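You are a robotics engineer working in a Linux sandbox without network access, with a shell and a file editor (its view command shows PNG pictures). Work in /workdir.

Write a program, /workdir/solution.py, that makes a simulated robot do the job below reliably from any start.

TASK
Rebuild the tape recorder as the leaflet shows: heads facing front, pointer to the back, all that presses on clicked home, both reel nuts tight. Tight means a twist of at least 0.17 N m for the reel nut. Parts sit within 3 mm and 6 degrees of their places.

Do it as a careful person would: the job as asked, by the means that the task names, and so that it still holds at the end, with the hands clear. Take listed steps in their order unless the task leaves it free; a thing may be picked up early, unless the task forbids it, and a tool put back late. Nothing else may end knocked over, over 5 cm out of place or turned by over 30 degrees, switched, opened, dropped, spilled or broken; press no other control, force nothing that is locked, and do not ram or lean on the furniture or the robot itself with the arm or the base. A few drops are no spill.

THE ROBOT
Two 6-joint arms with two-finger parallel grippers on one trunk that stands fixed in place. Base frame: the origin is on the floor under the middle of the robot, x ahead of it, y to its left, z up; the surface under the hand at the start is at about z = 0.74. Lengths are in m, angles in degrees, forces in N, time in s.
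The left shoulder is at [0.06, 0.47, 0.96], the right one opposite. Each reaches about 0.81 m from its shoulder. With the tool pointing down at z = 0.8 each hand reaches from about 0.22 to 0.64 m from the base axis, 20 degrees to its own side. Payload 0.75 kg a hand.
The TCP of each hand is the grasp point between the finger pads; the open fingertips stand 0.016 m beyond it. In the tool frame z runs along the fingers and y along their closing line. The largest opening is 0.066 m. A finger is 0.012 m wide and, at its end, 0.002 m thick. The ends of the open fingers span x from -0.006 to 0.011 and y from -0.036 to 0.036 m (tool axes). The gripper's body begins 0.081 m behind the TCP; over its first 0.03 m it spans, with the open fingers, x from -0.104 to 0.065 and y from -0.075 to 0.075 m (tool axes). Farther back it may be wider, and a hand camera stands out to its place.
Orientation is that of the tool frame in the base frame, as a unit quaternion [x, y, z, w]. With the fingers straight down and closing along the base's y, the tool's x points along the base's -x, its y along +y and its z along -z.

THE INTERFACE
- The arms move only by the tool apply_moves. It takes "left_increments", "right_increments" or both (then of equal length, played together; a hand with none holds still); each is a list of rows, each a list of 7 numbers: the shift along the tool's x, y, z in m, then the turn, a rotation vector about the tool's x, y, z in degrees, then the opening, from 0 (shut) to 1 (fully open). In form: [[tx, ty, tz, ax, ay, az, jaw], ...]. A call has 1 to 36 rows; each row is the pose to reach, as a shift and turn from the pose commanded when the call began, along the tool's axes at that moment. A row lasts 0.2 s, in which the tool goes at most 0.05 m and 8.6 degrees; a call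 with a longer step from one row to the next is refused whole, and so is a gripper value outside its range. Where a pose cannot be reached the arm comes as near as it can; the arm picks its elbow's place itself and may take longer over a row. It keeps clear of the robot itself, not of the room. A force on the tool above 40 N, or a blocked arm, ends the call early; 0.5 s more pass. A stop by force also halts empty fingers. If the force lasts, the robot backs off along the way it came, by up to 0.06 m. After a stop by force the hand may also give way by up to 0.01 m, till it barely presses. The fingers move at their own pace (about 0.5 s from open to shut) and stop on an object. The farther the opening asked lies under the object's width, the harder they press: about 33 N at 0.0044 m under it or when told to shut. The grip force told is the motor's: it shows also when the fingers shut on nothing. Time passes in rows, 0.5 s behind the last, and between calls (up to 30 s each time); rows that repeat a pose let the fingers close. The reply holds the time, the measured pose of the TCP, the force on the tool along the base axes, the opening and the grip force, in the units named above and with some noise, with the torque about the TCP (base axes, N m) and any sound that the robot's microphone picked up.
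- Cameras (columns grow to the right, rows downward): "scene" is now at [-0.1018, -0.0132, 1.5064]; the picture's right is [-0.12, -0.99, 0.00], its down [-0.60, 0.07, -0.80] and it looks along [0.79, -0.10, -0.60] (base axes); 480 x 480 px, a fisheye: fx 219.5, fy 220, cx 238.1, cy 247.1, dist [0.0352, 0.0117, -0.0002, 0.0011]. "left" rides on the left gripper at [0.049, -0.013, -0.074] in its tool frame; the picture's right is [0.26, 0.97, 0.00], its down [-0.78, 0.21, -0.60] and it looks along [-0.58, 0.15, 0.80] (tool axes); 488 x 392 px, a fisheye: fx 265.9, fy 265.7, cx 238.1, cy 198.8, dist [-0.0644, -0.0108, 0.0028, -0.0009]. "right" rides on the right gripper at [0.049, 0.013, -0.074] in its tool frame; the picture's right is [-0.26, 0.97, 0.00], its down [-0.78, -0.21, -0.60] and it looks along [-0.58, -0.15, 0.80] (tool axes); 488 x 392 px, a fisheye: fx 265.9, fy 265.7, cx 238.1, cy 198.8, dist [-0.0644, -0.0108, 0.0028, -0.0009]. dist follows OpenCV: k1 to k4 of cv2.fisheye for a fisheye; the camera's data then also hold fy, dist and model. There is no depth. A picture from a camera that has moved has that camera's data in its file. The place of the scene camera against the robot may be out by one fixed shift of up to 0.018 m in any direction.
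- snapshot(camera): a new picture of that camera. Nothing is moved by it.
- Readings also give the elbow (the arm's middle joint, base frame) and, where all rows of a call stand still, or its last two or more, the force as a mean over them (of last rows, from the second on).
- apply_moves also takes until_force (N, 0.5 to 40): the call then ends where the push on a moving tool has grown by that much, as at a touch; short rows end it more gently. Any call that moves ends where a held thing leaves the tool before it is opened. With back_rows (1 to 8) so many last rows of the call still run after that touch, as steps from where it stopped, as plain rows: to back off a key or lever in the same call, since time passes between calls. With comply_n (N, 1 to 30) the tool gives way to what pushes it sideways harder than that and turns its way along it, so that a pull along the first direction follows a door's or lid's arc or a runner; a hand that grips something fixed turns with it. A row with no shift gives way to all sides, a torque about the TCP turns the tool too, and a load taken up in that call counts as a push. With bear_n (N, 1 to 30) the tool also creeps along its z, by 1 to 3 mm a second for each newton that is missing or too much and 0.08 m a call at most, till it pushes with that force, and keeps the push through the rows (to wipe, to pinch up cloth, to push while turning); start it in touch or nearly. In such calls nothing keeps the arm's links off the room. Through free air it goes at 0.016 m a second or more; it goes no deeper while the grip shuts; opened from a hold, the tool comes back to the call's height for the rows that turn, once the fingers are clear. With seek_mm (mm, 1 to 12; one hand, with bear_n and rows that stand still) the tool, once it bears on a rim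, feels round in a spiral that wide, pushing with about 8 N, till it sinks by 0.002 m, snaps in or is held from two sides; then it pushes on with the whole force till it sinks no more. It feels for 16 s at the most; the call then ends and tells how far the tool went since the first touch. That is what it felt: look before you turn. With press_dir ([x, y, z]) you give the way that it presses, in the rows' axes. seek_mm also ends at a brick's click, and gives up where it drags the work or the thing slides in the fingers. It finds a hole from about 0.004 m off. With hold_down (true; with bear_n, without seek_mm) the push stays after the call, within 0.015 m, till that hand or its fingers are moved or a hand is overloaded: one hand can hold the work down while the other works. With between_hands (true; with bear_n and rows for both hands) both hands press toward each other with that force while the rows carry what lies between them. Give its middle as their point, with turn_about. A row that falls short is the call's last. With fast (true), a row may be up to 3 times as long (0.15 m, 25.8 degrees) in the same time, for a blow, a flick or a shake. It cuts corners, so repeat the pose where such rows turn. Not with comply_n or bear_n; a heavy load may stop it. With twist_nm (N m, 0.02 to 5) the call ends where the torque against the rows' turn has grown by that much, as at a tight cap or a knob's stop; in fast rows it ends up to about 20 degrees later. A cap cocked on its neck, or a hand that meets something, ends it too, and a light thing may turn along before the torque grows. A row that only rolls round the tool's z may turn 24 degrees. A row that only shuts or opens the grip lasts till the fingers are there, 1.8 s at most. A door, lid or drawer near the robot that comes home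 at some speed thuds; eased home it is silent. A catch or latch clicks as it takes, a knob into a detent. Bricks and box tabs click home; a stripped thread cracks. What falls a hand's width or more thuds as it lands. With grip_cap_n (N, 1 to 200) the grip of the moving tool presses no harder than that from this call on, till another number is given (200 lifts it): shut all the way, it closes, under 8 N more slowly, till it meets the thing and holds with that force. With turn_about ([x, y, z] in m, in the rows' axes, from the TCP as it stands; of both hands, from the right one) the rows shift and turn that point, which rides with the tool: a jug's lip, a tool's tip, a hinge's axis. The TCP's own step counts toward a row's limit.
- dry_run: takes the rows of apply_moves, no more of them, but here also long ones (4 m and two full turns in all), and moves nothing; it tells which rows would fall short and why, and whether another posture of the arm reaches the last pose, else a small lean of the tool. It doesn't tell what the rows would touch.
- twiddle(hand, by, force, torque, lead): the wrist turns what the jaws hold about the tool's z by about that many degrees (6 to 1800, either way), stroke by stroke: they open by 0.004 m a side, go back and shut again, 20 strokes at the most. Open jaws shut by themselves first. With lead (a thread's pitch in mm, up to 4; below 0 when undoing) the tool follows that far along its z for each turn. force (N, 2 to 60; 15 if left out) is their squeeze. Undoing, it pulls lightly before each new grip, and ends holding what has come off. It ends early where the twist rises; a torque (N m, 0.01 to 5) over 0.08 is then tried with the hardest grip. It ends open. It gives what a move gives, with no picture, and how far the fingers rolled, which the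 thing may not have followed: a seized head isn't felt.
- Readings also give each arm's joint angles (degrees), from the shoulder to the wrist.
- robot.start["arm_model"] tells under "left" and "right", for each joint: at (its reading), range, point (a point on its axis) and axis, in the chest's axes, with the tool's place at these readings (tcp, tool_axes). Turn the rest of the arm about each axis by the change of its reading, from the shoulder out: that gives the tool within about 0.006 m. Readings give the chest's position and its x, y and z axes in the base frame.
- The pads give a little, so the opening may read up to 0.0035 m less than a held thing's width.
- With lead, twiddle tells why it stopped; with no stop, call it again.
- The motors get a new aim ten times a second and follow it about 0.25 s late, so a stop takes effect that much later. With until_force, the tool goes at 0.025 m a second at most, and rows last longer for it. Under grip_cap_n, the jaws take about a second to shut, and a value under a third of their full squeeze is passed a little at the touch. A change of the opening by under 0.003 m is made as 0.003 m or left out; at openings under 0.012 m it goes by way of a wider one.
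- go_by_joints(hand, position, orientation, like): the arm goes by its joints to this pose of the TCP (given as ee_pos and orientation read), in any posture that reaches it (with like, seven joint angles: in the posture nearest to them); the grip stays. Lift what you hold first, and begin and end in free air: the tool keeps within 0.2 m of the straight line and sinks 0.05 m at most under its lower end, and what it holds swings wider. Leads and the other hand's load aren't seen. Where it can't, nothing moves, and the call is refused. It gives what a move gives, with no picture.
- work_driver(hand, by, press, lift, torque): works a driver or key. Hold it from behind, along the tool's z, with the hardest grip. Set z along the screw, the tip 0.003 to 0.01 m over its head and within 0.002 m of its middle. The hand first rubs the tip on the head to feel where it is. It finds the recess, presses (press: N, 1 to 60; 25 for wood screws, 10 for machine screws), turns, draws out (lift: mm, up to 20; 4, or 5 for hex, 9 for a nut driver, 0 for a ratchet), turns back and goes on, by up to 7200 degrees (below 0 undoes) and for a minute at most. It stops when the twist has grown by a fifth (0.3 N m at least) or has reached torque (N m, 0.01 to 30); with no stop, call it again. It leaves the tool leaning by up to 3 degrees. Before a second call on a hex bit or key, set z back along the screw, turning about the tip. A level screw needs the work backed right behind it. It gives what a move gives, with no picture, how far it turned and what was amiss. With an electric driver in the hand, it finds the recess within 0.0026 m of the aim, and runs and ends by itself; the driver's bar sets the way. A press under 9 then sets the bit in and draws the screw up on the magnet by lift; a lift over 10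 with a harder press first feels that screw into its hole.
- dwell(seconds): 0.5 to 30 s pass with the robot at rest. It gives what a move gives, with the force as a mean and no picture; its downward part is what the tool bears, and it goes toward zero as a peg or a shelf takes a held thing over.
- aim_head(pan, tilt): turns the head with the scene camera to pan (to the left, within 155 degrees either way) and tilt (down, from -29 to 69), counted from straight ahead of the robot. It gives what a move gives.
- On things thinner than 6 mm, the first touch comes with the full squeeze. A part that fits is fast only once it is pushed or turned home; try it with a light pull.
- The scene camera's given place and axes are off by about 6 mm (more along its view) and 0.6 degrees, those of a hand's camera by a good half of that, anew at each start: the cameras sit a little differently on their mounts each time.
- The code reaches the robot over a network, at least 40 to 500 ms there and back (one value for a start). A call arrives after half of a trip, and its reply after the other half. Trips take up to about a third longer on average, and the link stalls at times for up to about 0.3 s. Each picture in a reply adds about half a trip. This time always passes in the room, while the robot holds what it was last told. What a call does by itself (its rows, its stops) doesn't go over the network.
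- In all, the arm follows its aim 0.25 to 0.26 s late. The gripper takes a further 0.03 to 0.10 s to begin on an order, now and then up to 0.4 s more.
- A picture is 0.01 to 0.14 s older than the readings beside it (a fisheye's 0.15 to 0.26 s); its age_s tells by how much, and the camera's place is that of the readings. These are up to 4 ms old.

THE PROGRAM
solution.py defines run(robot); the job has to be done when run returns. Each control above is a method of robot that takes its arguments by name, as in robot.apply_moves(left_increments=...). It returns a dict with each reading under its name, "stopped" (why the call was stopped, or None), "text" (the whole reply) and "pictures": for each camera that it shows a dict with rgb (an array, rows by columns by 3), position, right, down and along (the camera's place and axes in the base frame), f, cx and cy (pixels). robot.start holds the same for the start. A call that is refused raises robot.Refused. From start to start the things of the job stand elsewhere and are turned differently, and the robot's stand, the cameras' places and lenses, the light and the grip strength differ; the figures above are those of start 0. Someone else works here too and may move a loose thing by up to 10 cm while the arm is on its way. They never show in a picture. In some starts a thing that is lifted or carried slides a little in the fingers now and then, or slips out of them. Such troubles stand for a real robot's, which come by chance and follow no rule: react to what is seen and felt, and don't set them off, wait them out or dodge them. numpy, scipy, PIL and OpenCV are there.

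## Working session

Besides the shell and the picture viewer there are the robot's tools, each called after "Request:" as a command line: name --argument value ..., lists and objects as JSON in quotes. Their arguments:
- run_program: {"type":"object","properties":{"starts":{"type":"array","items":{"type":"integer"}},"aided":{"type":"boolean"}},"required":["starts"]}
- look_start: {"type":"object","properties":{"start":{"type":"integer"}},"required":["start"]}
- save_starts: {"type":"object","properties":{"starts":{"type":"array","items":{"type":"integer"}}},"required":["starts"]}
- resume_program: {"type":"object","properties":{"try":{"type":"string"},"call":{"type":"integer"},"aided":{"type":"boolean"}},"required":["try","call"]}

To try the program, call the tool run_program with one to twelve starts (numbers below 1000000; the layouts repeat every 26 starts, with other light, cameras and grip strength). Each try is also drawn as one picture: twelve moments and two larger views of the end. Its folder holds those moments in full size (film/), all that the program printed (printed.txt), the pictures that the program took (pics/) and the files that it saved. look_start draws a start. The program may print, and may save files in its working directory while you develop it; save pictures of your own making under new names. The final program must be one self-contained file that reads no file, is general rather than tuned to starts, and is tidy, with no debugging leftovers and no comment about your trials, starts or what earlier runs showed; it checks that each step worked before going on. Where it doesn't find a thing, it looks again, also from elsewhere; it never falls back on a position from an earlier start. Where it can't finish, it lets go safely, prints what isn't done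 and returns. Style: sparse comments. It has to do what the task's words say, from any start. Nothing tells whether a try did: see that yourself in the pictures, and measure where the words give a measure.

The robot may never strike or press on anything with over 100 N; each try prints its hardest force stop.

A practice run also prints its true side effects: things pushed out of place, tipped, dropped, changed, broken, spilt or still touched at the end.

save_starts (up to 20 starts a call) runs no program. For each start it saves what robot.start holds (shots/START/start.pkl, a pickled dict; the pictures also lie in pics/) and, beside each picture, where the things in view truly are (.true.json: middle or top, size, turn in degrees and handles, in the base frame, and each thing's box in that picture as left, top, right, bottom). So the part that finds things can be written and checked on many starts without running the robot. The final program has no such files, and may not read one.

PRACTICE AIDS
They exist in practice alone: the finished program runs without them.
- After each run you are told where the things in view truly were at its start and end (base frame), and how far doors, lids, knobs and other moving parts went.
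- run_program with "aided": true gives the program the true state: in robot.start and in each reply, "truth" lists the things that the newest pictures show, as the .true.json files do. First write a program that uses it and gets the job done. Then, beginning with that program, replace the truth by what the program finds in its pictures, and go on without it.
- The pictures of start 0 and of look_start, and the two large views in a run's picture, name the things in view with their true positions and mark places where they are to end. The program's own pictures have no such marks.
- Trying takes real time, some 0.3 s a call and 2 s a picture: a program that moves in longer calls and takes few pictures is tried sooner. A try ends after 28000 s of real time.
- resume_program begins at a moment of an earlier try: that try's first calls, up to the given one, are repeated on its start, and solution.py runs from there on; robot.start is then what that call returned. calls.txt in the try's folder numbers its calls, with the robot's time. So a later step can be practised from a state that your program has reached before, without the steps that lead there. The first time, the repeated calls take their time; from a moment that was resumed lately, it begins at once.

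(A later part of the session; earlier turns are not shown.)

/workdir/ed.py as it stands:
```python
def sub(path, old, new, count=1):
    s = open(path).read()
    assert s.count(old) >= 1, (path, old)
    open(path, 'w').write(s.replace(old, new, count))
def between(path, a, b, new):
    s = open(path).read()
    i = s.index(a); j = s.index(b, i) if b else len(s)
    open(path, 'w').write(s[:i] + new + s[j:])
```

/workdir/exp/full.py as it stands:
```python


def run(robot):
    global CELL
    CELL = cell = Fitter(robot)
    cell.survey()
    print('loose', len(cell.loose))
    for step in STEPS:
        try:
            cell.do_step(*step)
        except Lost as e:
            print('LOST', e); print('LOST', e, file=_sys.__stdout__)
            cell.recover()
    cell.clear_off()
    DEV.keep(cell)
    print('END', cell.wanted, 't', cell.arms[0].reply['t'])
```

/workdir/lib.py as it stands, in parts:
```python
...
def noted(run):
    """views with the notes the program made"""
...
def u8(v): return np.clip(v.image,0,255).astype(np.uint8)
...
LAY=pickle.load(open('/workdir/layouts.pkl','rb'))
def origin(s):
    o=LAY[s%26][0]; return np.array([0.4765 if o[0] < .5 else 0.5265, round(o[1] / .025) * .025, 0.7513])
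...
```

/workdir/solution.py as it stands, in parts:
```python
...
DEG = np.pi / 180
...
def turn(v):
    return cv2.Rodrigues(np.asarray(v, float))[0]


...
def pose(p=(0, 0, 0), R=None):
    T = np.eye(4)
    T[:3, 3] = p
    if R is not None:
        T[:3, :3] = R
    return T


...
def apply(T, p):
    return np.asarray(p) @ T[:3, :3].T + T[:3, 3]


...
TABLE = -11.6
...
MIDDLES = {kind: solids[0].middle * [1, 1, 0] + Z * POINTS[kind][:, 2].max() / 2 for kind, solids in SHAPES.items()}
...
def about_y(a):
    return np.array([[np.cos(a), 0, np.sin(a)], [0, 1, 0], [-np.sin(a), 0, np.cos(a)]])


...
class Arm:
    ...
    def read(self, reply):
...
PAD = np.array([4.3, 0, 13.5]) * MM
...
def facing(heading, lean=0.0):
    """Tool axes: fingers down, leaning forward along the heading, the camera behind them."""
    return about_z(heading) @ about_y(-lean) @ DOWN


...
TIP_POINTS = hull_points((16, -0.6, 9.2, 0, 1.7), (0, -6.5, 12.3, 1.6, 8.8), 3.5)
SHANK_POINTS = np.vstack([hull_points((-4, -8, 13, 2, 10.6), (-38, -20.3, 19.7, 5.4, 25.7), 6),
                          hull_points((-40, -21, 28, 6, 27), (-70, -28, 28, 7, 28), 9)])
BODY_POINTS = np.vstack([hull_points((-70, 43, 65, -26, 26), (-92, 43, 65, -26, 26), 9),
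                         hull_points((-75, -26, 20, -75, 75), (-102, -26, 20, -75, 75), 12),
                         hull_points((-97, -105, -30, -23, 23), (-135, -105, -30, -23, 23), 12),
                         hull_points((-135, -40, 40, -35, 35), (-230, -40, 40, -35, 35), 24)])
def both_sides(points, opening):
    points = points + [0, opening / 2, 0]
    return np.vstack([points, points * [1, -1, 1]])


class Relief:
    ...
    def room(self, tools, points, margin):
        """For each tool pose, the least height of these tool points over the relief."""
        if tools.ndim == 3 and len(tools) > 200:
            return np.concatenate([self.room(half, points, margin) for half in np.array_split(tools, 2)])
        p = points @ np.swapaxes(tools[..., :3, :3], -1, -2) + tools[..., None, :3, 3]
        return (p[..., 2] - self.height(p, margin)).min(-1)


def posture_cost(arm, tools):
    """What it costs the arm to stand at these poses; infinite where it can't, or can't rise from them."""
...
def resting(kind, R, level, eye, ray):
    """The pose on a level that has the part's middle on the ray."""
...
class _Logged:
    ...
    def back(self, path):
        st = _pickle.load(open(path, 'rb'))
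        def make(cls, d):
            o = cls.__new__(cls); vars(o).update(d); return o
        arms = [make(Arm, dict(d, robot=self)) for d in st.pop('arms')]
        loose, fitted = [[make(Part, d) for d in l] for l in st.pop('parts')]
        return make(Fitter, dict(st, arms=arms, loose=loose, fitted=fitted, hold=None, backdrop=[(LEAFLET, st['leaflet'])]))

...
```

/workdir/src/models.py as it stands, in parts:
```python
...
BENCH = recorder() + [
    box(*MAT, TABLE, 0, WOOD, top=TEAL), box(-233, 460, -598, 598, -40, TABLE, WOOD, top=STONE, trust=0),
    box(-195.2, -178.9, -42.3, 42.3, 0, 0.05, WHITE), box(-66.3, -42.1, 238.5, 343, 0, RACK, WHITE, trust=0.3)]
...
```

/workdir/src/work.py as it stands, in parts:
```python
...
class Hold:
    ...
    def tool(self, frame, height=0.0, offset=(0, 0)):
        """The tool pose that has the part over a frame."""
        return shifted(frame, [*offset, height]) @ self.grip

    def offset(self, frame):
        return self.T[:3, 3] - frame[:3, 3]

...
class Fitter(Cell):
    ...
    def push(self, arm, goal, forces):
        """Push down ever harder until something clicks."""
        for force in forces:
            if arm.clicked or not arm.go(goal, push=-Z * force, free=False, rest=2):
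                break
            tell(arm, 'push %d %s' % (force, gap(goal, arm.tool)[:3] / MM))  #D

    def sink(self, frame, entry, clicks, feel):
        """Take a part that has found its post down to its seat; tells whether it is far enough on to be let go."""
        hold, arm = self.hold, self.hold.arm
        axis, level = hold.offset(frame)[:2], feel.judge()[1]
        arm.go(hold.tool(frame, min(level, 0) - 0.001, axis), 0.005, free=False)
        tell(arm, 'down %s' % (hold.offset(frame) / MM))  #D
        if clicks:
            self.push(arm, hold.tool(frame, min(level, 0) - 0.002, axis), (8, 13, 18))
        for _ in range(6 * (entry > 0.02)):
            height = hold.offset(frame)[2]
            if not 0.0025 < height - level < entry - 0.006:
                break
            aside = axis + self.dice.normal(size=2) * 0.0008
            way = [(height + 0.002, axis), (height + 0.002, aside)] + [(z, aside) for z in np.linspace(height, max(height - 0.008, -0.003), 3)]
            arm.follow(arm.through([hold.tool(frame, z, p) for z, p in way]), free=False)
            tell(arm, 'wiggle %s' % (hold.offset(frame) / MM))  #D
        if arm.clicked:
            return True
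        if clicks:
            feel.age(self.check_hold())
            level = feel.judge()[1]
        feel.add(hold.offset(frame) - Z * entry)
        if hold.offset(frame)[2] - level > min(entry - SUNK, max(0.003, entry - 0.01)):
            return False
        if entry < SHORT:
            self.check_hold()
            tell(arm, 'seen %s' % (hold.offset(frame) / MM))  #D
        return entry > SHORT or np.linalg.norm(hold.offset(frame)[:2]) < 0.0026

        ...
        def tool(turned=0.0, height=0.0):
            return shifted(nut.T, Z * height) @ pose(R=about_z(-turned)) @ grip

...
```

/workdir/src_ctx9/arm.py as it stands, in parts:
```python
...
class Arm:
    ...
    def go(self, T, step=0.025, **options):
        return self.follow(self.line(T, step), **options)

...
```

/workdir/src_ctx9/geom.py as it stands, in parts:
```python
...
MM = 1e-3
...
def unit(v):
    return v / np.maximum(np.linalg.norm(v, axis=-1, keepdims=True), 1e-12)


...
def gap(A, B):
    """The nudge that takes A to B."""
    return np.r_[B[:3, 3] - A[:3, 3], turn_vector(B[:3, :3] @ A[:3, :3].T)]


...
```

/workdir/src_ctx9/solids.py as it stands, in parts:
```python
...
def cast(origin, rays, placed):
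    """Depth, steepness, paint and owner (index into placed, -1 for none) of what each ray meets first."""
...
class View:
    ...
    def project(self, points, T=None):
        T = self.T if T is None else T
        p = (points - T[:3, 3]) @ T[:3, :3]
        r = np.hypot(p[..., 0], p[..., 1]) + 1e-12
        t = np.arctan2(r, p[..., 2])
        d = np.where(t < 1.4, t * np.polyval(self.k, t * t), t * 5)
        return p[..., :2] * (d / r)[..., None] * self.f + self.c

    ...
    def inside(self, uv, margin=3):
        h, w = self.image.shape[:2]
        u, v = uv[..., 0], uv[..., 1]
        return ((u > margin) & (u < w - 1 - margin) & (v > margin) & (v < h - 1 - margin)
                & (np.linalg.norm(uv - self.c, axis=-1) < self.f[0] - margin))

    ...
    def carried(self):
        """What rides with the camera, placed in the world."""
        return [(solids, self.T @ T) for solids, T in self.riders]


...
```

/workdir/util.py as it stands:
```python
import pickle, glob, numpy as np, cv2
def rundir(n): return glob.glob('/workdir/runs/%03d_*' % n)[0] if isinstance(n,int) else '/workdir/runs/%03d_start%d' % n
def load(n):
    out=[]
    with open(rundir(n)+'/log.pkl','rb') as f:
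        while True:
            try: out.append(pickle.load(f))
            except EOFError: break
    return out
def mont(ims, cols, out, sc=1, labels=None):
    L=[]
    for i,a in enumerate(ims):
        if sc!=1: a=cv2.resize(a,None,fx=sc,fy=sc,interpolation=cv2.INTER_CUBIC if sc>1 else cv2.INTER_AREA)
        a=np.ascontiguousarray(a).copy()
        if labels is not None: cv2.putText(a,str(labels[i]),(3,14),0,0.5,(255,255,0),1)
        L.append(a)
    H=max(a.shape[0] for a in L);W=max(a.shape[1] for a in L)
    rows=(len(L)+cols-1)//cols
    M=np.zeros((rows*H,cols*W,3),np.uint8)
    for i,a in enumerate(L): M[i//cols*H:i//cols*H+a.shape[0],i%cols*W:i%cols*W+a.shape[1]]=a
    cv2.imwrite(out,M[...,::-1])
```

```bash
cd /workdir && sed -n 734,800p runs/014_start138/out.txt | grep -v " look \|travel miss" | cut -c1-170; sed -n 307,322p runs/014_start138/out.txt | cut -c1-150; python - <<'EOF'
from lib import *
for s in range(20):
    O=origin(s)
    far=[(t['name'][:12],((np.array(t['centre'])-O)/MM).round().astype(int).tolist(),t['tilt']) for t in LAY[s][1] if (np.array(t['centre'])-O)[0]>.115 and abs((np.array(t['centre'])-O)[1])<.26 and 'leaflet' not in t['name']]
    print(s,O[:2],far)
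EOF
```

```text
===== knob
      found 2993 lead 0.12 knob at [-211.3  269.8    3.4] yaw 98 tilt 37 TRUE off [-1.2 -0.8 -1.7] yaw 78 tilt 36
   plan knob cost 2.5 left SEAT w 22 [-212  270    4] hd -25 lean -12 -> [-86 112  81] hd -131 lean -45 
      sighted 0.51 [-0.8 -0.1 -0.6  0.5 -0.3 -2.8] knob at [-212.1  269.9    2.8] yaw 95 tilt 37 TRUE off [-0.4 -0.9 -1.1] yaw 78 tilt 36
791 t1932 l at the grasp [ 0.2 -1.3  0.3] F [-2.  1. -5.] open 33.0 
      refit 0.49 [-0.5  0.2  1.3 -0.6 -0.3  0.7]
      refit 0.49 [-1.5  0.5  3.7  0.  -4.4 -0.2]
      over knob at [-89.2 113.3  95.5] yaw 1 tilt 4 TRUE off [-0.3 -1.3  4.2] yaw -22 tilt 2
800 t1949 l peck knob aim [0. 0.] level 0.0 landed [ 0.  -0.2 -3.6] F [-2.  1.  4.] open 21.0 
801 t1950 l down [ 0.3 -0.2  5.8] F [-4.  1. 10.] open 21.0 
802 t1952 l push 8 [ 0.7 -0.6  6.9] F [-4.  4. 22.] open 20.7 
803 t1953 l push 13 [-6.1 -5.  -5.1] F [-1. -3. 20.] open 20.4 
804 t1955 l push 18 [-8.3 -7.1 -7.7] F [ 0. -5. 14.] open 20.4 
      refit 0.21 [-2.7 -0.2  0.7 -2.4 -0.5  1.6]
      on post [5.8 3.2] [ 0.9 -0.5  0.   0.  -0.2 -1.1] knob at [-85.2 111.5  79.9] yaw -1 tilt 0 TRUE off [ -7.3 -12.5  -1.2] yaw -39 tilt 86
      on post [28.2 25.8] [-2.  -2.   1.2  0.2 -0.2 -1.7] knob at [-88.1 110.   81.1] yaw -2 tilt 0 TRUE off [ -4.4 -11.   -2.4] yaw -39 tilt 86
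      on post [13.5 14. ] [-0.7  0.6  7.3 -0.3 -0.4  5.3] knob at [-86.9 112.7  87.2] yaw 5 tilt 1 TRUE off [ -5.6 -13.7  -8.5] yaw -39 tilt 86
      on post [13.5 10.4] [-0.3 -1.9  0.7 -0.1  0.1  0.2] knob at [-86.3 110.1  80.6] yaw 0 tilt 0 TRUE off [ -6.2 -11.1  -1.9] yaw -39 tilt 86
Trying again: the knob is not on its post.
      found 2639 lead 0.34 knob at [-93.2  99.1  79.1] yaw -131 tilt 90 TRUE off [ 0.7 -0.1 -0.4] yaw -39 tilt 86
===== cap
326 t657 r travel miss [ 0.1  0.3 -0.7  0.   0.  -0. ] F [ 7.  8. -3.] open 66.1 
327 look r sup 0.89 corr [-1.2  0.4 -0.3  0.2  0.2  0. ]
328 t662 r travel miss [-0.8  0.8 -2.  -0.2  0.   0.5] F [-8. -4.  3.] open 66.1 
329 look r sup 0.92 corr [ 1.8 -0.3  0.1 -0.  -0.2 -0.2]
      found 3908 lead 0.25 nut at [-114.7 -222.3    7. ] yaw -1 tilt 0 TRUE off [ 0.2  0.3 -0.3] yaw 25 tilt 0
330 t669 r travel miss [-0.8  0.3  1.  -0.1  0.2 -0.4] F [ 6.  7. -2.] open 66.1 
331 look r sup 0.84 corr [-1.6  0.1  0.7 -0.1  0.2  0.2]
332 t675 r travel miss [ 0.4 -0.3 -1.  -0.2 -0.3  0.3] F [-10.  -5.   1.] open 66.1 
333 look r sup 0.90 corr [ 1.  -0.6 -0.7  0.1 -0.3 -0.3]
334 t678 r travel miss [ 1.3 -0.4 -0.3 -0.   0.  -0.2] F [-11.  -3.   2.] open 66.1 
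335 look r sup 0.95 corr [ 0.5 -0.   0.3 -0.1  0.1  0.1]
336 t684 r travel miss [-0.8  0.6  1.4  0.1 -0.  -0.2] F [ 4.  5. -2.] open 66.1 
337 look r sup 0.79 corr [ 0.8 -0.3  0.6 -0.1  0.1  0.3]
      found 1285 lead 0.17 cap at [171.2 -55.7  -6.6] yaw 180 tilt 180 TRUE off [-200.7  -60.3  106.3] yaw -6 tilt 0
Trying again: no hand can take the cap to its place.
0 [0.48 0.12] [('reel platfor', [126, 202, 6], 0)]
1 [ 0.48 -0.03] [('guide roller', [132, -189, 7], 0)]
2 [0.53 0.03] [('reel platfor', [127, 212, 6], 0), ('reel platfor', [180, -173, -5], 0)]
3 [ 0.53 -0.03] [('reel platfor', [158, -205, 2], 15)]
4 [ 0.53 -0.03] []
5 [ 0.53 -0.08] []
6 [0.53 0.03] []
7 [0.53 0.03] [('reel platfor', [124, 209, 6], 0)]
8 [0.48 0.12] [('reel platfor', [130, -213, 6], 0)]
9 [0.53 0.08] [('guide roller', [134, -173, 7], 0)]
10 [0.53 0.03] []
11 [0.53 0.08] [('rubber pinch', [168, -215, -4], 0)]
12 [ 0.53 -0.08] []
13 [0.53 0.08] [('rubber pinch', [167, -204, -4], 0)]
14 [0.53 0.03] []
15 [ 0.48 -0.03] [('guide roller', [161, -259, -4], 0), ('reel platfor', [126, -197, 6], 0)]
16 [0.48 0.08] [('rubber pinch', [169, -255, -4], 0), ('reel platfor', [174, 216, -5], 0)]
17 [0.48 0.08] [('roller cap', [172, -233, -6], 0)]
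18 [0.48 0.08] [('roller cap', [140, -175, 5], 0)]
19 [ 0.48 -0.03] []
```

```bash
cd /workdir && cat > t_cap.py <<'EOF'
import sys
G={}; exec(open('/workdir/solution.py').read(),G); globals().update(G)
import pickle
class R: pass
D=G['_Logged'].__new__(G['_Logged']); D._r=R(); 
cell=D.back('runs/014_start138/keep_780.pkl'); G['DEV']=D; D.truth=None
print('leaflet',cell.backdrop[0][1][:3,3]/MM,np.arctan2(*cell.backdrop[0][1][1::-1,0])/DEG)
T=resting('cap',about_y(np.pi),TABLE,np.array([.1712,-.0557,0]),Z)
relief=cell.relief()
for arm in cell.arms:
    print(arm.name,'shoulder',apply(arm.base,arm.shoulder)/MM)
    p=apply(T,MIDDLES['cap'])
    rows=[]
    for h in range(-180,180,10):
        for lean in range(-60,70,5):
          for roll in (-30,-20,-10,0,10,20,30):
            R_=facing(h*DEG,lean*DEG)@turn(X*roll*DEG); tool=pose(p+Z*.002-R_@PAD,R_)[None]
            pc=posture_cost(arm,tool)[0]
            if np.isfinite(pc):
                o=.0147+.007
                rows.append((h,lean,roll,pc,relief.room(tool,both_sides(TIP_POINTS,o),0)[0]/MM,relief.room(tool,both_sides(SHANK_POINTS,o),0)[0]/MM,relief.room(tool,BODY_POINTS,0)[0]/MM))
    rows=np.array(rows); print(len(rows))
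    if len(rows):
        for roll in (0,10,20,30):
            r=rows[np.abs(rows[:,2])==roll]
            print(r[np.argsort(-r[:,5:].min(1))[:5]].round(1))
EOF
OMP_NUM_THREADS=1 timeout 550 python -u t_cap.py | cut -c1-150
```

```text
leaflet [237.5 -10.  -11.6] 2.2918311805232916
left shoulder [-413.5  361.2  209. ]
252
[[-50.   45.    0.    1.5   1.7 -51.6 -56.5]
 [-40.   45.    0.    1.5   1.7 -51.6 -56.5]
 [-30.   45.    0.    1.5   1.7 -51.6 -56.5]
 [-20.   45.    0.    1.5   1.7 -51.6 -56.5]
 [150.  -40.    0.    2.    1.9 -51.  -58.3]]
[[-20.   40.   10.    1.5   0.2 -43.4 -52.1]
 [-50.   40.  -10.    1.5   0.2 -52.6 -52.1]
 [-50.   45.  -10.    1.7   0.2 -56.8 -60.6]
 [-60.   45.  -10.    1.5   0.2 -56.8 -60.6]
 [-30.   45.  -10.    1.6   0.2 -56.8 -60.6]]
[[-180.   -35.   -20.     1.5   -1.3  -42.3  -56.7]
 [ 170.   -35.   -20.     2.4   -1.3  -37.3  -56.7]
 [ -10.    40.    20.     1.4  -10.7  -42.1  -58.4]
 [ -20.    40.    20.     1.5   -1.3  -40.3  -58.4]
 [  10.    40.    20.     1.5   -1.3  -53.   -58.4]]
[[  10.    30.    30.     1.4  -12.   -43.2  -51.6]
 [-160.   -25.   -30.     1.7  -11.9  -52.5  -50. ]
 [  20.    30.    30.     1.4  -12.7  -54.2  -51.6]
 [-170.   -30.   -30.     1.5  -12.   -51.3  -54.4]
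 [-160.   -30.   -30.     1.4  -12.7  -55.9  -54.4]]
right shoulder [-413.5 -578.8  209. ]
0
```

Request:
look_start --start 8

```text
t: 0.0
left_ee_pos: [0.3883, 0.3492, 1.0743]
left_orientation: [0.0, 1.0, 0.003, -0.01]
left_wrist_force: [-1.4, -1.3, 1.3]
left_torque: [-0.04, -0.04, 0.02]
left_opening: 0.066
left_gripper_force: 0.0
left_joint angles: [20.2, -1.1, 0.0, 88.6, 0.0, 93.6, 20.1]
left_elbow: [0.1112, 0.451, 1.2609]
right_ee_pos: [0.2855, -0.0385, 1.0417]
right_orientation: [-0.004, 1.0, -0.01, -0.006]
right_wrist_force: [0.8, 0.1, -0.3]
right_torque: [0.02, 0.01, -0.01]
right_opening: 0.066
right_gripper_force: 0.0
right_joint angles: [62.4, 28.4, 0.0, 52.8, 0.1, 100.2, 62.0]
right_elbow: [0.151, -0.297, 1.195]
chest position: [0.0001, -0.0002, 0.96]
chest axes: [[1.0, 0.0, 0.0], [0.0, 1.0, 0.0], [0.0, 0.0, 1.0]]
head pan, tilt: [32.1, 37.7]
pictures: runs/015_start8/pics/000_scene.png, runs/015_start8/pics/000_right.png, runs/015_start8/pics/000_left.png
```

View /workdir/runs/015_start8/pics/000_scene.png

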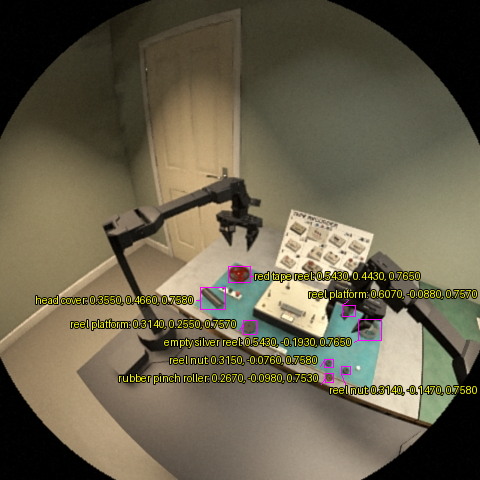

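```bash
cd /workdir && python - <<'EOF'
from lib import *
p=np.array([.1712,-.0557,-.006]); ims=[];lab=[]
for v in noted((14,138)):
    if v.inside(v.project(p),30) and np.linalg.norm(p-v.T[:3,3])<.3 and cast(v.T[:3,3],unit(p-v.T[:3,3])[None],[(BENCH[:2],np.eye(4))]+v.carried())[3][0]<0 and len(ims)<4 and v.n>330:
        ims.append(np.ascontiguousarray(u8(v)[::-1,::-1])); lab.append(str(v.n))
        if v.truth: print([(t['name'],(np.array(t['centre'])-origin(8))/MM,t['tilt']) for t in v.truth if 'cap' in t['name'] or 'leaf' in t['name']])
mont(ims,2,'v/a.png',labels=lab)
EOF
```

```text
[('roller cap', array([170.5, -57. ,  -6.3]), 180), ('roller cap', array([-29.5, 116. ,  99.7]), 0), ('roller cap', array([ -29.5, -116. ,   99.7]), 0), ('tape recorder leaflet', array([332.5,  -6. , 121.7]), 0)]
[('roller cap', array([170.5, -57. ,  -6.3]), 180), ('roller cap', array([-29.5, 116. ,  99.7]), 0), ('roller cap', array([ -29.5, -116. ,   99.7]), 0), ('tape recorder leaflet', array([332.5,  -6. , 121.7]), 0)]
[('roller cap', array([170.5, -57. ,  -6.3]), 180), ('roller cap', array([-29.5, 116. ,  99.7]), 0), ('roller cap', array([ -29.5, -116. ,   99.7]), 0)]
[('roller cap', array([170.5, -57. ,  -6.3]), 180), ('roller cap', array([-29.5, 116. ,  99.7]), 0), ('roller cap', array([ -29.5, -116. ,   99.7]), 0), ('tape recorder leaflet', array([332.5,  -6. , 121.7]), 0)]
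```

View /workdir/v/a.png

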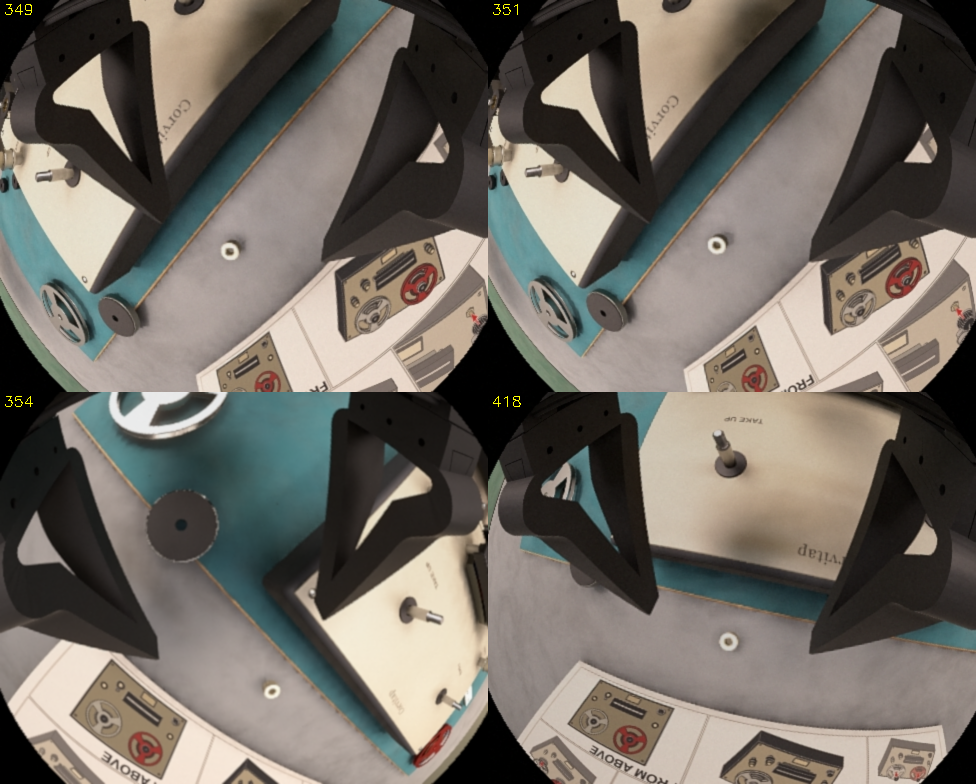

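```bash
cd /workdir && python - <<'EOF'
from lib import *
F=pickle.load(open('found.pkl','rb'))
print([(o[0][2],(o[0][1][:3,3]/MM).round(),round(o[0][1][2,2],1)) for o in F[8] if o[0][2]=='cap'])
last=None
for v in noted((14,138)):
    if v.n>340: break
    for t in v.truth or []:
        if 'cap' in t['name']:
            c=((np.array(t['centre'])-origin(8))/MM).round()
            if c[0]>50: 
                if last is None or (c!=last).any(): print(v.n,c,t['tilt'])
                last=c
for v in noted((9,8)):
    for t in v.truth or []:
        if 'cap' in t['name']:
            c=((np.array(t['centre'])-origin(8))/MM).round()
            if c[0]>50: print('run9',v.n,c,t['tilt'])
EOF
cat runs/014_start138/printed.txt | tail -5 | cut -c1-600; sed -n 30,52p runs/014_start138/out.txt | cut -c1-140 | grep -v "look\|travel"
```

```text
[('cap', array([-186., -151.,    0.]), np.float64(1.0)), ('cap', array([-131., -313.,    0.]), np.float64(1.0)), ('cap', array([170., -57.,  -2.]), np.float64(-1.0))]
13 [171. -57.  -6.] 180
run9 13 [171. -57.  -6.] 180
run9 15 [171. -57.  -6.] 180
run9 30 [171. -57.  -6.] 180
run9 32 [171. -57.  -6.] 180
run9 34 [171. -57.  -6.] 180
    if res.get('t', 0) > globals().get('T_LIMIT', 3000): raise _TimeUp()
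                                                         ^^^^^^^^^^^^^^^
<run_path>._TimeUp

real 4241 cpu 250 calls 1201 rss 456
      found 12771 lead 1.00 red reel at [ 65.5 318.1  14.9] yaw -20 tilt 0 TRUE off [ 1.  -0.1 -1.2] yaw -20 tilt 0
      found 22174 lead 1.00 silver reel at [  65.3 -317.5   14.9] yaw 20 tilt 0 TRUE off [ 1.2 -0.5 -1.2] yaw 20 tilt 0
      found 1436 lead 0.27 red head at [-54.6 252.8  15.7] yaw 0 tilt 1 TRUE off [ 0.1 -0.8 -1. ] yaw 0 tilt 0
      found 1157 lead 0.31 black head at [-54.9 290.3  15.2] yaw 0 tilt 2 TRUE off [ 0.4 -0.3 -0.5] yaw 0 tilt 0
      found 23872 lead 1.00 cover at [-121.1  340.7    7.6] yaw 165 tilt 0 TRUE off [-0.4  0.3 -0.9] yaw -15 tilt 0
      found 13077 lead 1.00 platform at [-160.9  130.1    6.2] yaw 1 tilt 0 TRUE off [-1.6 -0.1 -0.5] yaw 93 tilt 0
      found 9654 lead 1.00 platform at [ 130.5 -213.4    6.2] yaw -1 tilt 0 TRUE off [ 0.   0.4 -0.5] yaw 87 tilt 0
      found 2878 lead 0.30 knob at [-209.7  267.9    3.4] yaw 78 tilt 36 TRUE off [-1.8 -0.9 -0.7] yaw 74 tilt 34
      found 3157 lead 0.28 nut at [-160.  -200.8    7. ] yaw 3 tilt 0 TRUE off [-1.5 -0.2 -0.3] yaw 33 tilt 0
      found 2574 lead 0.30 nut at [-161.8 -272.3    7. ] yaw -2 tilt 0 TRUE off [-0.7  0.3 -0.3] yaw -156 tilt 0
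      found 2179 lead 0.20 pinch roller at [-208.3 -223.     2.1] yaw -6 tilt 37 TRUE off [-1.2 -0.  -0.4] yaw 50 tilt 32
      found 1731 lead 0.31 guide roller at [ -37.4 -206.2    6.9] yaw 1 tilt 0 TRUE off [-0.1  0.2 -0.2] yaw 93 tilt 0
      found 2099 lead 0.71 guide roller at [-213.1  -16.9   -4.7] yaw -0 tilt 0 TRUE off [-1.4 -0.1  0.4] yaw -154 tilt 0
      found 1233 lead 0.25 blue head at [-54.6 327.5  15.9] yaw -0 tilt 3 TRUE off [ 0.1  0.5 -1.2] yaw 0 tilt 0
      found 1602 lead 0.20 cap at [-186.2 -150.6    5. ] yaw -0 tilt 0 TRUE off [-1.3 -0.4 -0.3] yaw 34 tilt 0
      found 1399 lead 0.19 cap at [-131.5 -314.1    5. ] yaw -2 tilt 0 TRUE off [-1.   0.1 -0.3] yaw 142 tilt 0
loose 16
===== black head
```

```bash
cd /workdir && python - <<'EOF'
exec(open('/workdir/ed.py').read())
w='/workdir/src/work.py'
sub(w,'''        """Push down ever harder until something clicks."""
        for force in forces:
            if arm.clicked or not arm.go(goal, push=-Z * force, free=False, rest=2):
                break
''','''        """Push down ever harder until something clicks or the hand slides off."""
        for force in forces:
            astray = np.linalg.norm(gap(goal, arm.tool)[:2]) > 0.004
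            if arm.clicked or astray or not arm.go(goal, push=-Z * force, free=False, rest=2):
                break
''')
sub(w,'''        if clicks:
            self.push(arm, hold.tool(frame, min(level, 0) - 0.002, axis), (8, 13, 18))
''','''        keyed_out = hold.part.kind == 'knob' and hold.offset(frame)[2] - level > 0.0035
        if clicks and not keyed_out:
            self.push(arm, hold.tool(frame, min(level, 0) - 0.002, axis), (8, 13, 18))
''')
EOF
./build.sh exp/full.py; cat t_case.py | head -40; (OMP_NUM_THREADS=1 timeout 500 python -u fake2.py 4 > /tmp/f4.txt 2>&1 &); OMP_NUM_THREADS=1 timeout 500 python -u t_case.py hard 2>&1 | tail -15 | cut -c1-170; tail -3 /tmp/f4.txt; tail -5 /tmp/fk_start4/out.txt | cut -c1-150
```

```text
import sys,glob,time
from lib import *
from multiprocessing import Pool
def view_of(rec):
    n,pic,info=rec; v=View(pic); v.T=info['T'].copy(); v.n=n; v.info=info
    v.riders=[(s,inv(info['mount'])@T) for s,T in fingers(info['opening'])]
    return v
def setup(g,sel):
    vs=[view_of(r) for r in g['views'][sel]]
    parts=vs[0].info['parts']
    fitted=[(k,T) for k,T in parts if T[2,3]>.068 and T[2,2]>.99]
    loose=[(k,T) for k,T in parts if T[2,3]<.068 and np.linalg.norm(apply(T,MIDDLES[k])-g['c'])>.015]
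    sights=[Sight(v,[(LEAFLET,vs[0].info['leaflet'])]+[(BULKS[k],T) for k,T in fitted]) for v in vs]
    for s in sights:
        for k,T in loose: s.explain(k,T)
    wanted=Counter(k for k,seats,_,_ in STEPS for _ in seats)-Counter(k for k,T in fitted)
    return sights,sorted(wanted)
def line(o,g):
    w,T,k=o; P=POINTS[k]; c=apply(T,(P.min(0)+P.max(0))/2)
    return '%s %.0f t%.0f z%.0f h%.0f'%(k,w,angle(T[:3,2],Z)/DEG,c[2]/MM,np.arctan2(T[1,2],T[0,2])/DEG if abs(T[2,2])<.97 else np.arctan2(T[1,0],T[0,0])/DEG)
def one(job):
    f,sel=job
    g=pickle.load(open(f,'rb')); t0=time.time()
    sights,kinds=setup(g,sel); p=g['c']+[.001,-.001,0]
    opts=examine(best_sights(sights,p),p,kinds)
    t=g['truth']; head='%s%s %s %s t%.0f y%.0f:'%(f[6:-4],[sel.start,sel.stop],g['kind'],(g['c']/MM).round().astype(int),t['tilt'],t['yaw'])
    if not opts: return 'BAD '+head+' nothing'
    part=Part(opts); P=POINTS[part.kind]; c=apply(part.T,(P.min(0)+P.max(0))/2)
    dt=part.tilt/DEG-t['tilt']
    if part.kind in SYMMETRIC: dt=min(abs(dt),abs(180-part.tilt/DEG-t['tilt']))
    ok=part.kind==g['kind'] and abs(dt)<12 and np.linalg.norm(c-g['c'])<.003 and part.evidence>PLAUSIBLE
    return ('ok  ' if ok and part.lead>200 else 'weak' if ok else 'BAD ')+head+' lead %.0f err %s | '%(part.lead,((c-g['c'])/MM).round(1))+' | '.join(line(o,g) for o in opts[:NOPT])+' %.0fs'%(time.time()-t0)
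NOPT=4
if __name__=='__main__':
    jobs=[]
    for f in sorted(glob.glob('cases/*.pkl')):
        g=pickle.load(open(f,'rb'))
        hard=g['truth']['tilt']>5 or g['c'][2]<0 or outward(g['c'])[1]>-.012
        if sys.argv[1]=='all' or (sys.argv[1]=='hard' and hard) or any(a in f for a in sys.argv[1:]):
            jobs+=[(f,slice(i,i+2)) for i in range(0,min(len(g['views']),6)-1,2)]
ok  14_142_768[0, 2] platform [-56 416   0] t12 y-56: lead 13281 err [0.1 0.6 0.4] | platform 13281 t12 z0 h0 | platform 10848 t0 z-5 h-1 2s
ok  14_142_796[0, 2] platform [-193 -342    6] t0 y0: lead 13081 err [ 0.7 -1.4  0.5] | platform 13081 t0 z6 h-2 | platform 9714 t1 z7 h-1 | platform 4670 t0 z-5 h-1 2s
ok  14_144_115[0, 2] blue head [-38 350   8] t90 y-140: lead 215 err [-0.3 -0.4  0. ] | blue head 2414 t90 z8 h118 | blue head 2413 t90 z8 h118 | blue head 2396 t90 z8 h1
weak14_144_135[0, 2] blue head [-163   98    8] t90 y-48: lead 196 err [-0.3  0.8  0. ] | blue head 2847 t90 z8 h-151 | blue head 2814 t90 z8 h-152 | blue head 2814 t90 z
weak14_144_135[2, 4] blue head [-163   98    8] t90 y-48: lead 98 err [-0.6  0.1 -0. ] | blue head 2478 t90 z8 h-150 | blue head 2476 t90 z8 h-150 | blue head 2379 t90 z8
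ok  14_144_220[0, 2] pinch roller [ 167 -285   -4] t0 y15: lead 349 err [-1.4 -0.3 -0.4] | pinch roller 3057 t0 z-5 h3 | knob 2707 t180 z-3 h176 | nut 2684 t0 z-5 h1 | nu
ok  14_144_220[2, 4] pinch roller [ 167 -285   -4] t0 y15: lead 888 err [-2.  -0.6 -0.4] | pinch roller 3452 t0 z-5 h10 | knob 2564 t180 z-3 h176 | nut 2255 t0 z-5 h-5 | 
ok  14_144_362[0, 2] cap [ -48 -387    5] t0 y48: lead 520 err [-0.   1.1  0.3] | cap 2093 t0 z5 h-1 | cap 1573 t22 z7 h-114 | cap 1064 t180 z5 h179 | cap 711 t25 z8 h-11
ok  14_144_411[0, 2] knob [167 312  -2] t0 y100: lead 2389 err [-1.7  0.2 -0.5] | knob 4189 t0 z-3 h-169 | knob 4149 t0 z-3 h-169 | nut 1800 t180 z-5 h-175 | nut 1422 t90
ok  14_144_468[0, 2] platform [-205 -346    4] t21 y-13: lead 10976 err [-0.  -0.6  0.8] | platform 10976 t21 z5 h177 | platform 7837 t0 z6 h-1 | platform 2765 t0 z-5 h-5
ok  14_149_137[0, 2] blue head [-25 332   8] t90 y-78: lead 426 err [0.4 0.9 0. ] | blue head 3283 t90 z8 h177 | blue head 3271 t90 z8 h177 | blue head 3235 t90 z8 h177 |
ok  14_149_160[0, 2] blue head [-6 73 76] t90 y5: lead 486 err [-0.5  0.1  0. ] | blue head 3045 t90 z76 h-76 | blue head 3036 t90 z76 h-75 | blue head 2559 t90 z76 h104 
ok  14_149_330[0, 2] cap [ 169 -308   -6] t0 y87: lead 857 err [ 1.   0.  -0.3] | cap 1917 t0 z-7 h-4 | cap 1060 t90 z-4 h-97 | cap 967 t180 z-7 h176 | cap 495 t90 z-4 h-
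ok  14_149_409[0, 2] platform [-169 -425   -5] t0 y-176: lead 9570 err [-1.4 -1.2 -0.1] | platform 9570 t0 z-5 h-3 1s
ok  14_149_502[0, 2] platform [-169 -425   -5] t0 y-176: lead 10190 err [-0.2 -0.5 -0.1] | platform 10190 t0 z-5 h2 1s
    self.parts=[[o[0][2],o[0][1].copy()] for o in pickle.load(open('/workdir/found.pkl','rb'))[s]]
                                                  ~~~~~~~~~~~~~~~~~~~~~~~~~~~~~~~~~~~~~~~~~~~~^^^
KeyError: 4tail: cannot open '/tmp/fk_start4/out.txt' for reading: No such file or directory
```

```bash
cd /workdir && (OMP_NUM_THREADS=1 timeout 560 python -u fake2.py 0 > /tmp/f4.txt 2>&1 &); OMP_NUM_THREADS=1 timeout 570 python -u t_case.py hard > /tmp/hard.txt 2>&1; cut -c1-4 /tmp/hard.txt | sort | uniq -c; grep -v "^ok" /tmp/hard.txt | cut -c1-200; tail -3 /tmp/f4.txt; grep -c . /tmp/fk_start0/out.txt;  grep "=====\|Trying\|LOST\|Error" /tmp/fk_start0/out.txt | cut -c1-150 | tail
```

```text
      1 BAD 
     79 ok  
     16 weak
weak14_106_267[0, 2] cap [-208   -3   -4] t86 y81: lead 21 err [-0.9  0.3  0.1] | cap 1655 t90 z-4 h-2 | cap 1652 t90 z-4 h-3 | cap 1634 t90 z-4 h177 | cap 1616 t90 z-4 h177 3s
weak14_106_330[0, 2] cap [-208   -3   -4] t86 y81: lead 106 err [-0.7  0.1  0.1] | cap 1737 t90 z-4 h175 | cap 1709 t90 z-4 h173 | cap 1696 t90 z-4 h176 | cap 1631 t90 z-4 h-6 3s
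weak14_106_330[2, 4] cap [-208   -3   -4] t86 y81: lead 14 err [-0.6  0.3  0.1] | cap 1539 t90 z-4 h-7 | cap 1528 t90 z-4 h-6 | cap 1525 t90 z-4 h174 | cap 1521 t90 z-4 h176 5s
weak14_115_449[0, 2] cap [-157 -138    7] t90 y0: lead 2 err [-0.5 -0.6  0.7] | cap 1791 t90 z7 h-91 | cap 1789 t90 z7 h91 | cap 1784 t90 z7 h92 | cap 1780 t90 z7 h89 2s
weak14_115_449[2, 4] cap [-157 -138    7] t90 y0: lead 156 err [-1.3 -0.8  0.7] | cap 1953 t90 z7 h87 | cap 1932 t90 z7 h89 | cap 1916 t90 z7 h91 | cap 1797 t90 z7 h-93 1s
weak14_115_563[0, 2] cap [-117  321    7] t86 y-30: lead 15 err [-0.3  0.4  0.7] | cap 1930 t90 z7 h-118 | cap 1915 t90 z7 h59 | cap 1896 t90 z7 h60 | cap 1896 t90 z7 h-119 1s
weak14_115_563[2, 4] cap [-117  321    7] t86 y-30: lead 73 err [-0.5  0.8  0.7] | cap 1483 t90 z7 h-124 | cap 1472 t90 z7 h-123 | cap 1454 t90 z7 h-122 | cap 1410 t90 z7 h56 2s
BAD 14_117_254[0, 2] guide roller [-217  -70   -1] t90 y-89: lead 2 err [-1.6 -0.2 -2.9] | cap 916 t90 z-4 h8 | cap 915 t90 z-4 h-174 | cap 887 t90 z-4 h-171 | guide roller 853 t90 z-2 h-180 4s
weak14_117_254[2, 4] guide roller [-217  -70   -1] t90 y-89: lead 111 err [-0.6  0.5 -0.5] | guide roller 1008 t90 z-2 h-178 | guide roller 999 t90 z-2 h-179 | cap 897 t90 z-4 h-174 | nut 886 t90 z0 h
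weak14_121_234[2, 4] guide roller [-208 -279   -1] t90 y90: lead 177 err [ 1.4 -1.2 -0.5] | guide roller 601 t90 z-2 h-179 | guide roller 502 t90 z-2 h-172 | cap 424 t90 z-4 h-175 | cap 324 t90 z-4 h2
weak14_142_393[0, 2] cap [-119 -329    7] t86 y-1: lead 60 err [-0.7 -0.9  0.7] | cap 1642 t90 z7 h90 | cap 1630 t90 z7 h87 | cap 1582 t90 z7 h-94 | cap 1545 t90 z7 h-92 3s
weak14_142_393[2, 4] cap [-119 -329    7] t86 y-1: lead 144 err [-0.4 -0.5  0.7] | cap 1678 t90 z7 h-92 | cap 1673 t90 z7 h-95 | cap 1664 t90 z7 h-89 | cap 1533 t90 z7 h90 1s
weak14_142_504[0, 2] cap [ -98 -298    7] t86 y-180: lead 57 err [-1.3 -0.4  0.7] | cap 1839 t90 z7 h84 | cap 1782 t90 z7 h-89 | cap 1714 t90 z7 h-86 | cap 1665 t90 z7 h-97 2s
weak14_142_504[2, 4] cap [ -98 -298    7] t86 y-180: lead 157 err [-1.8 -0.4  0.7] | cap 1787 t90 z7 h88 | cap 1736 t90 z7 h90 | cap 1689 t90 z7 h87 | cap 1630 t90 z7 h-92 1s
weak14_142_504[4, 6] cap [ -98 -298    7] t86 y-180: lead 130 err [-1.2 -0.6  0.7] | cap 1615 t90 z7 h89 | cap 1587 t90 z7 h90 | cap 1576 t90 z7 h89 | cap 1486 t90 z7 h-89 2s
weak14_144_135[0, 2] blue head [-163   98    8] t90 y-48: lead 196 err [-0.3  0.8  0. ] | blue head 2847 t90 z8 h-151 | blue head 2814 t90 z8 h-152 | blue head 2814 t90 z8 h-152 | blue head 2650 t90 z
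weak14_144_135[2, 4] blue head [-163   98    8] t90 y-48: lead 98 err [-0.6  0.1 -0. ] | blue head 2478 t90 z8 h-150 | blue head 2476 t90 z8 h-150 | blue head 2379 t90 z8 h-150 | blue head 2377 t90 z8
269
===== black head
===== red head
===== blue head
===== cover
===== pinch roller
===== guide roller
===== guide roller
===== cap
===== cap
```

```bash
cd /workdir && pkill -f fake2.py
```

```text
(no output)
```

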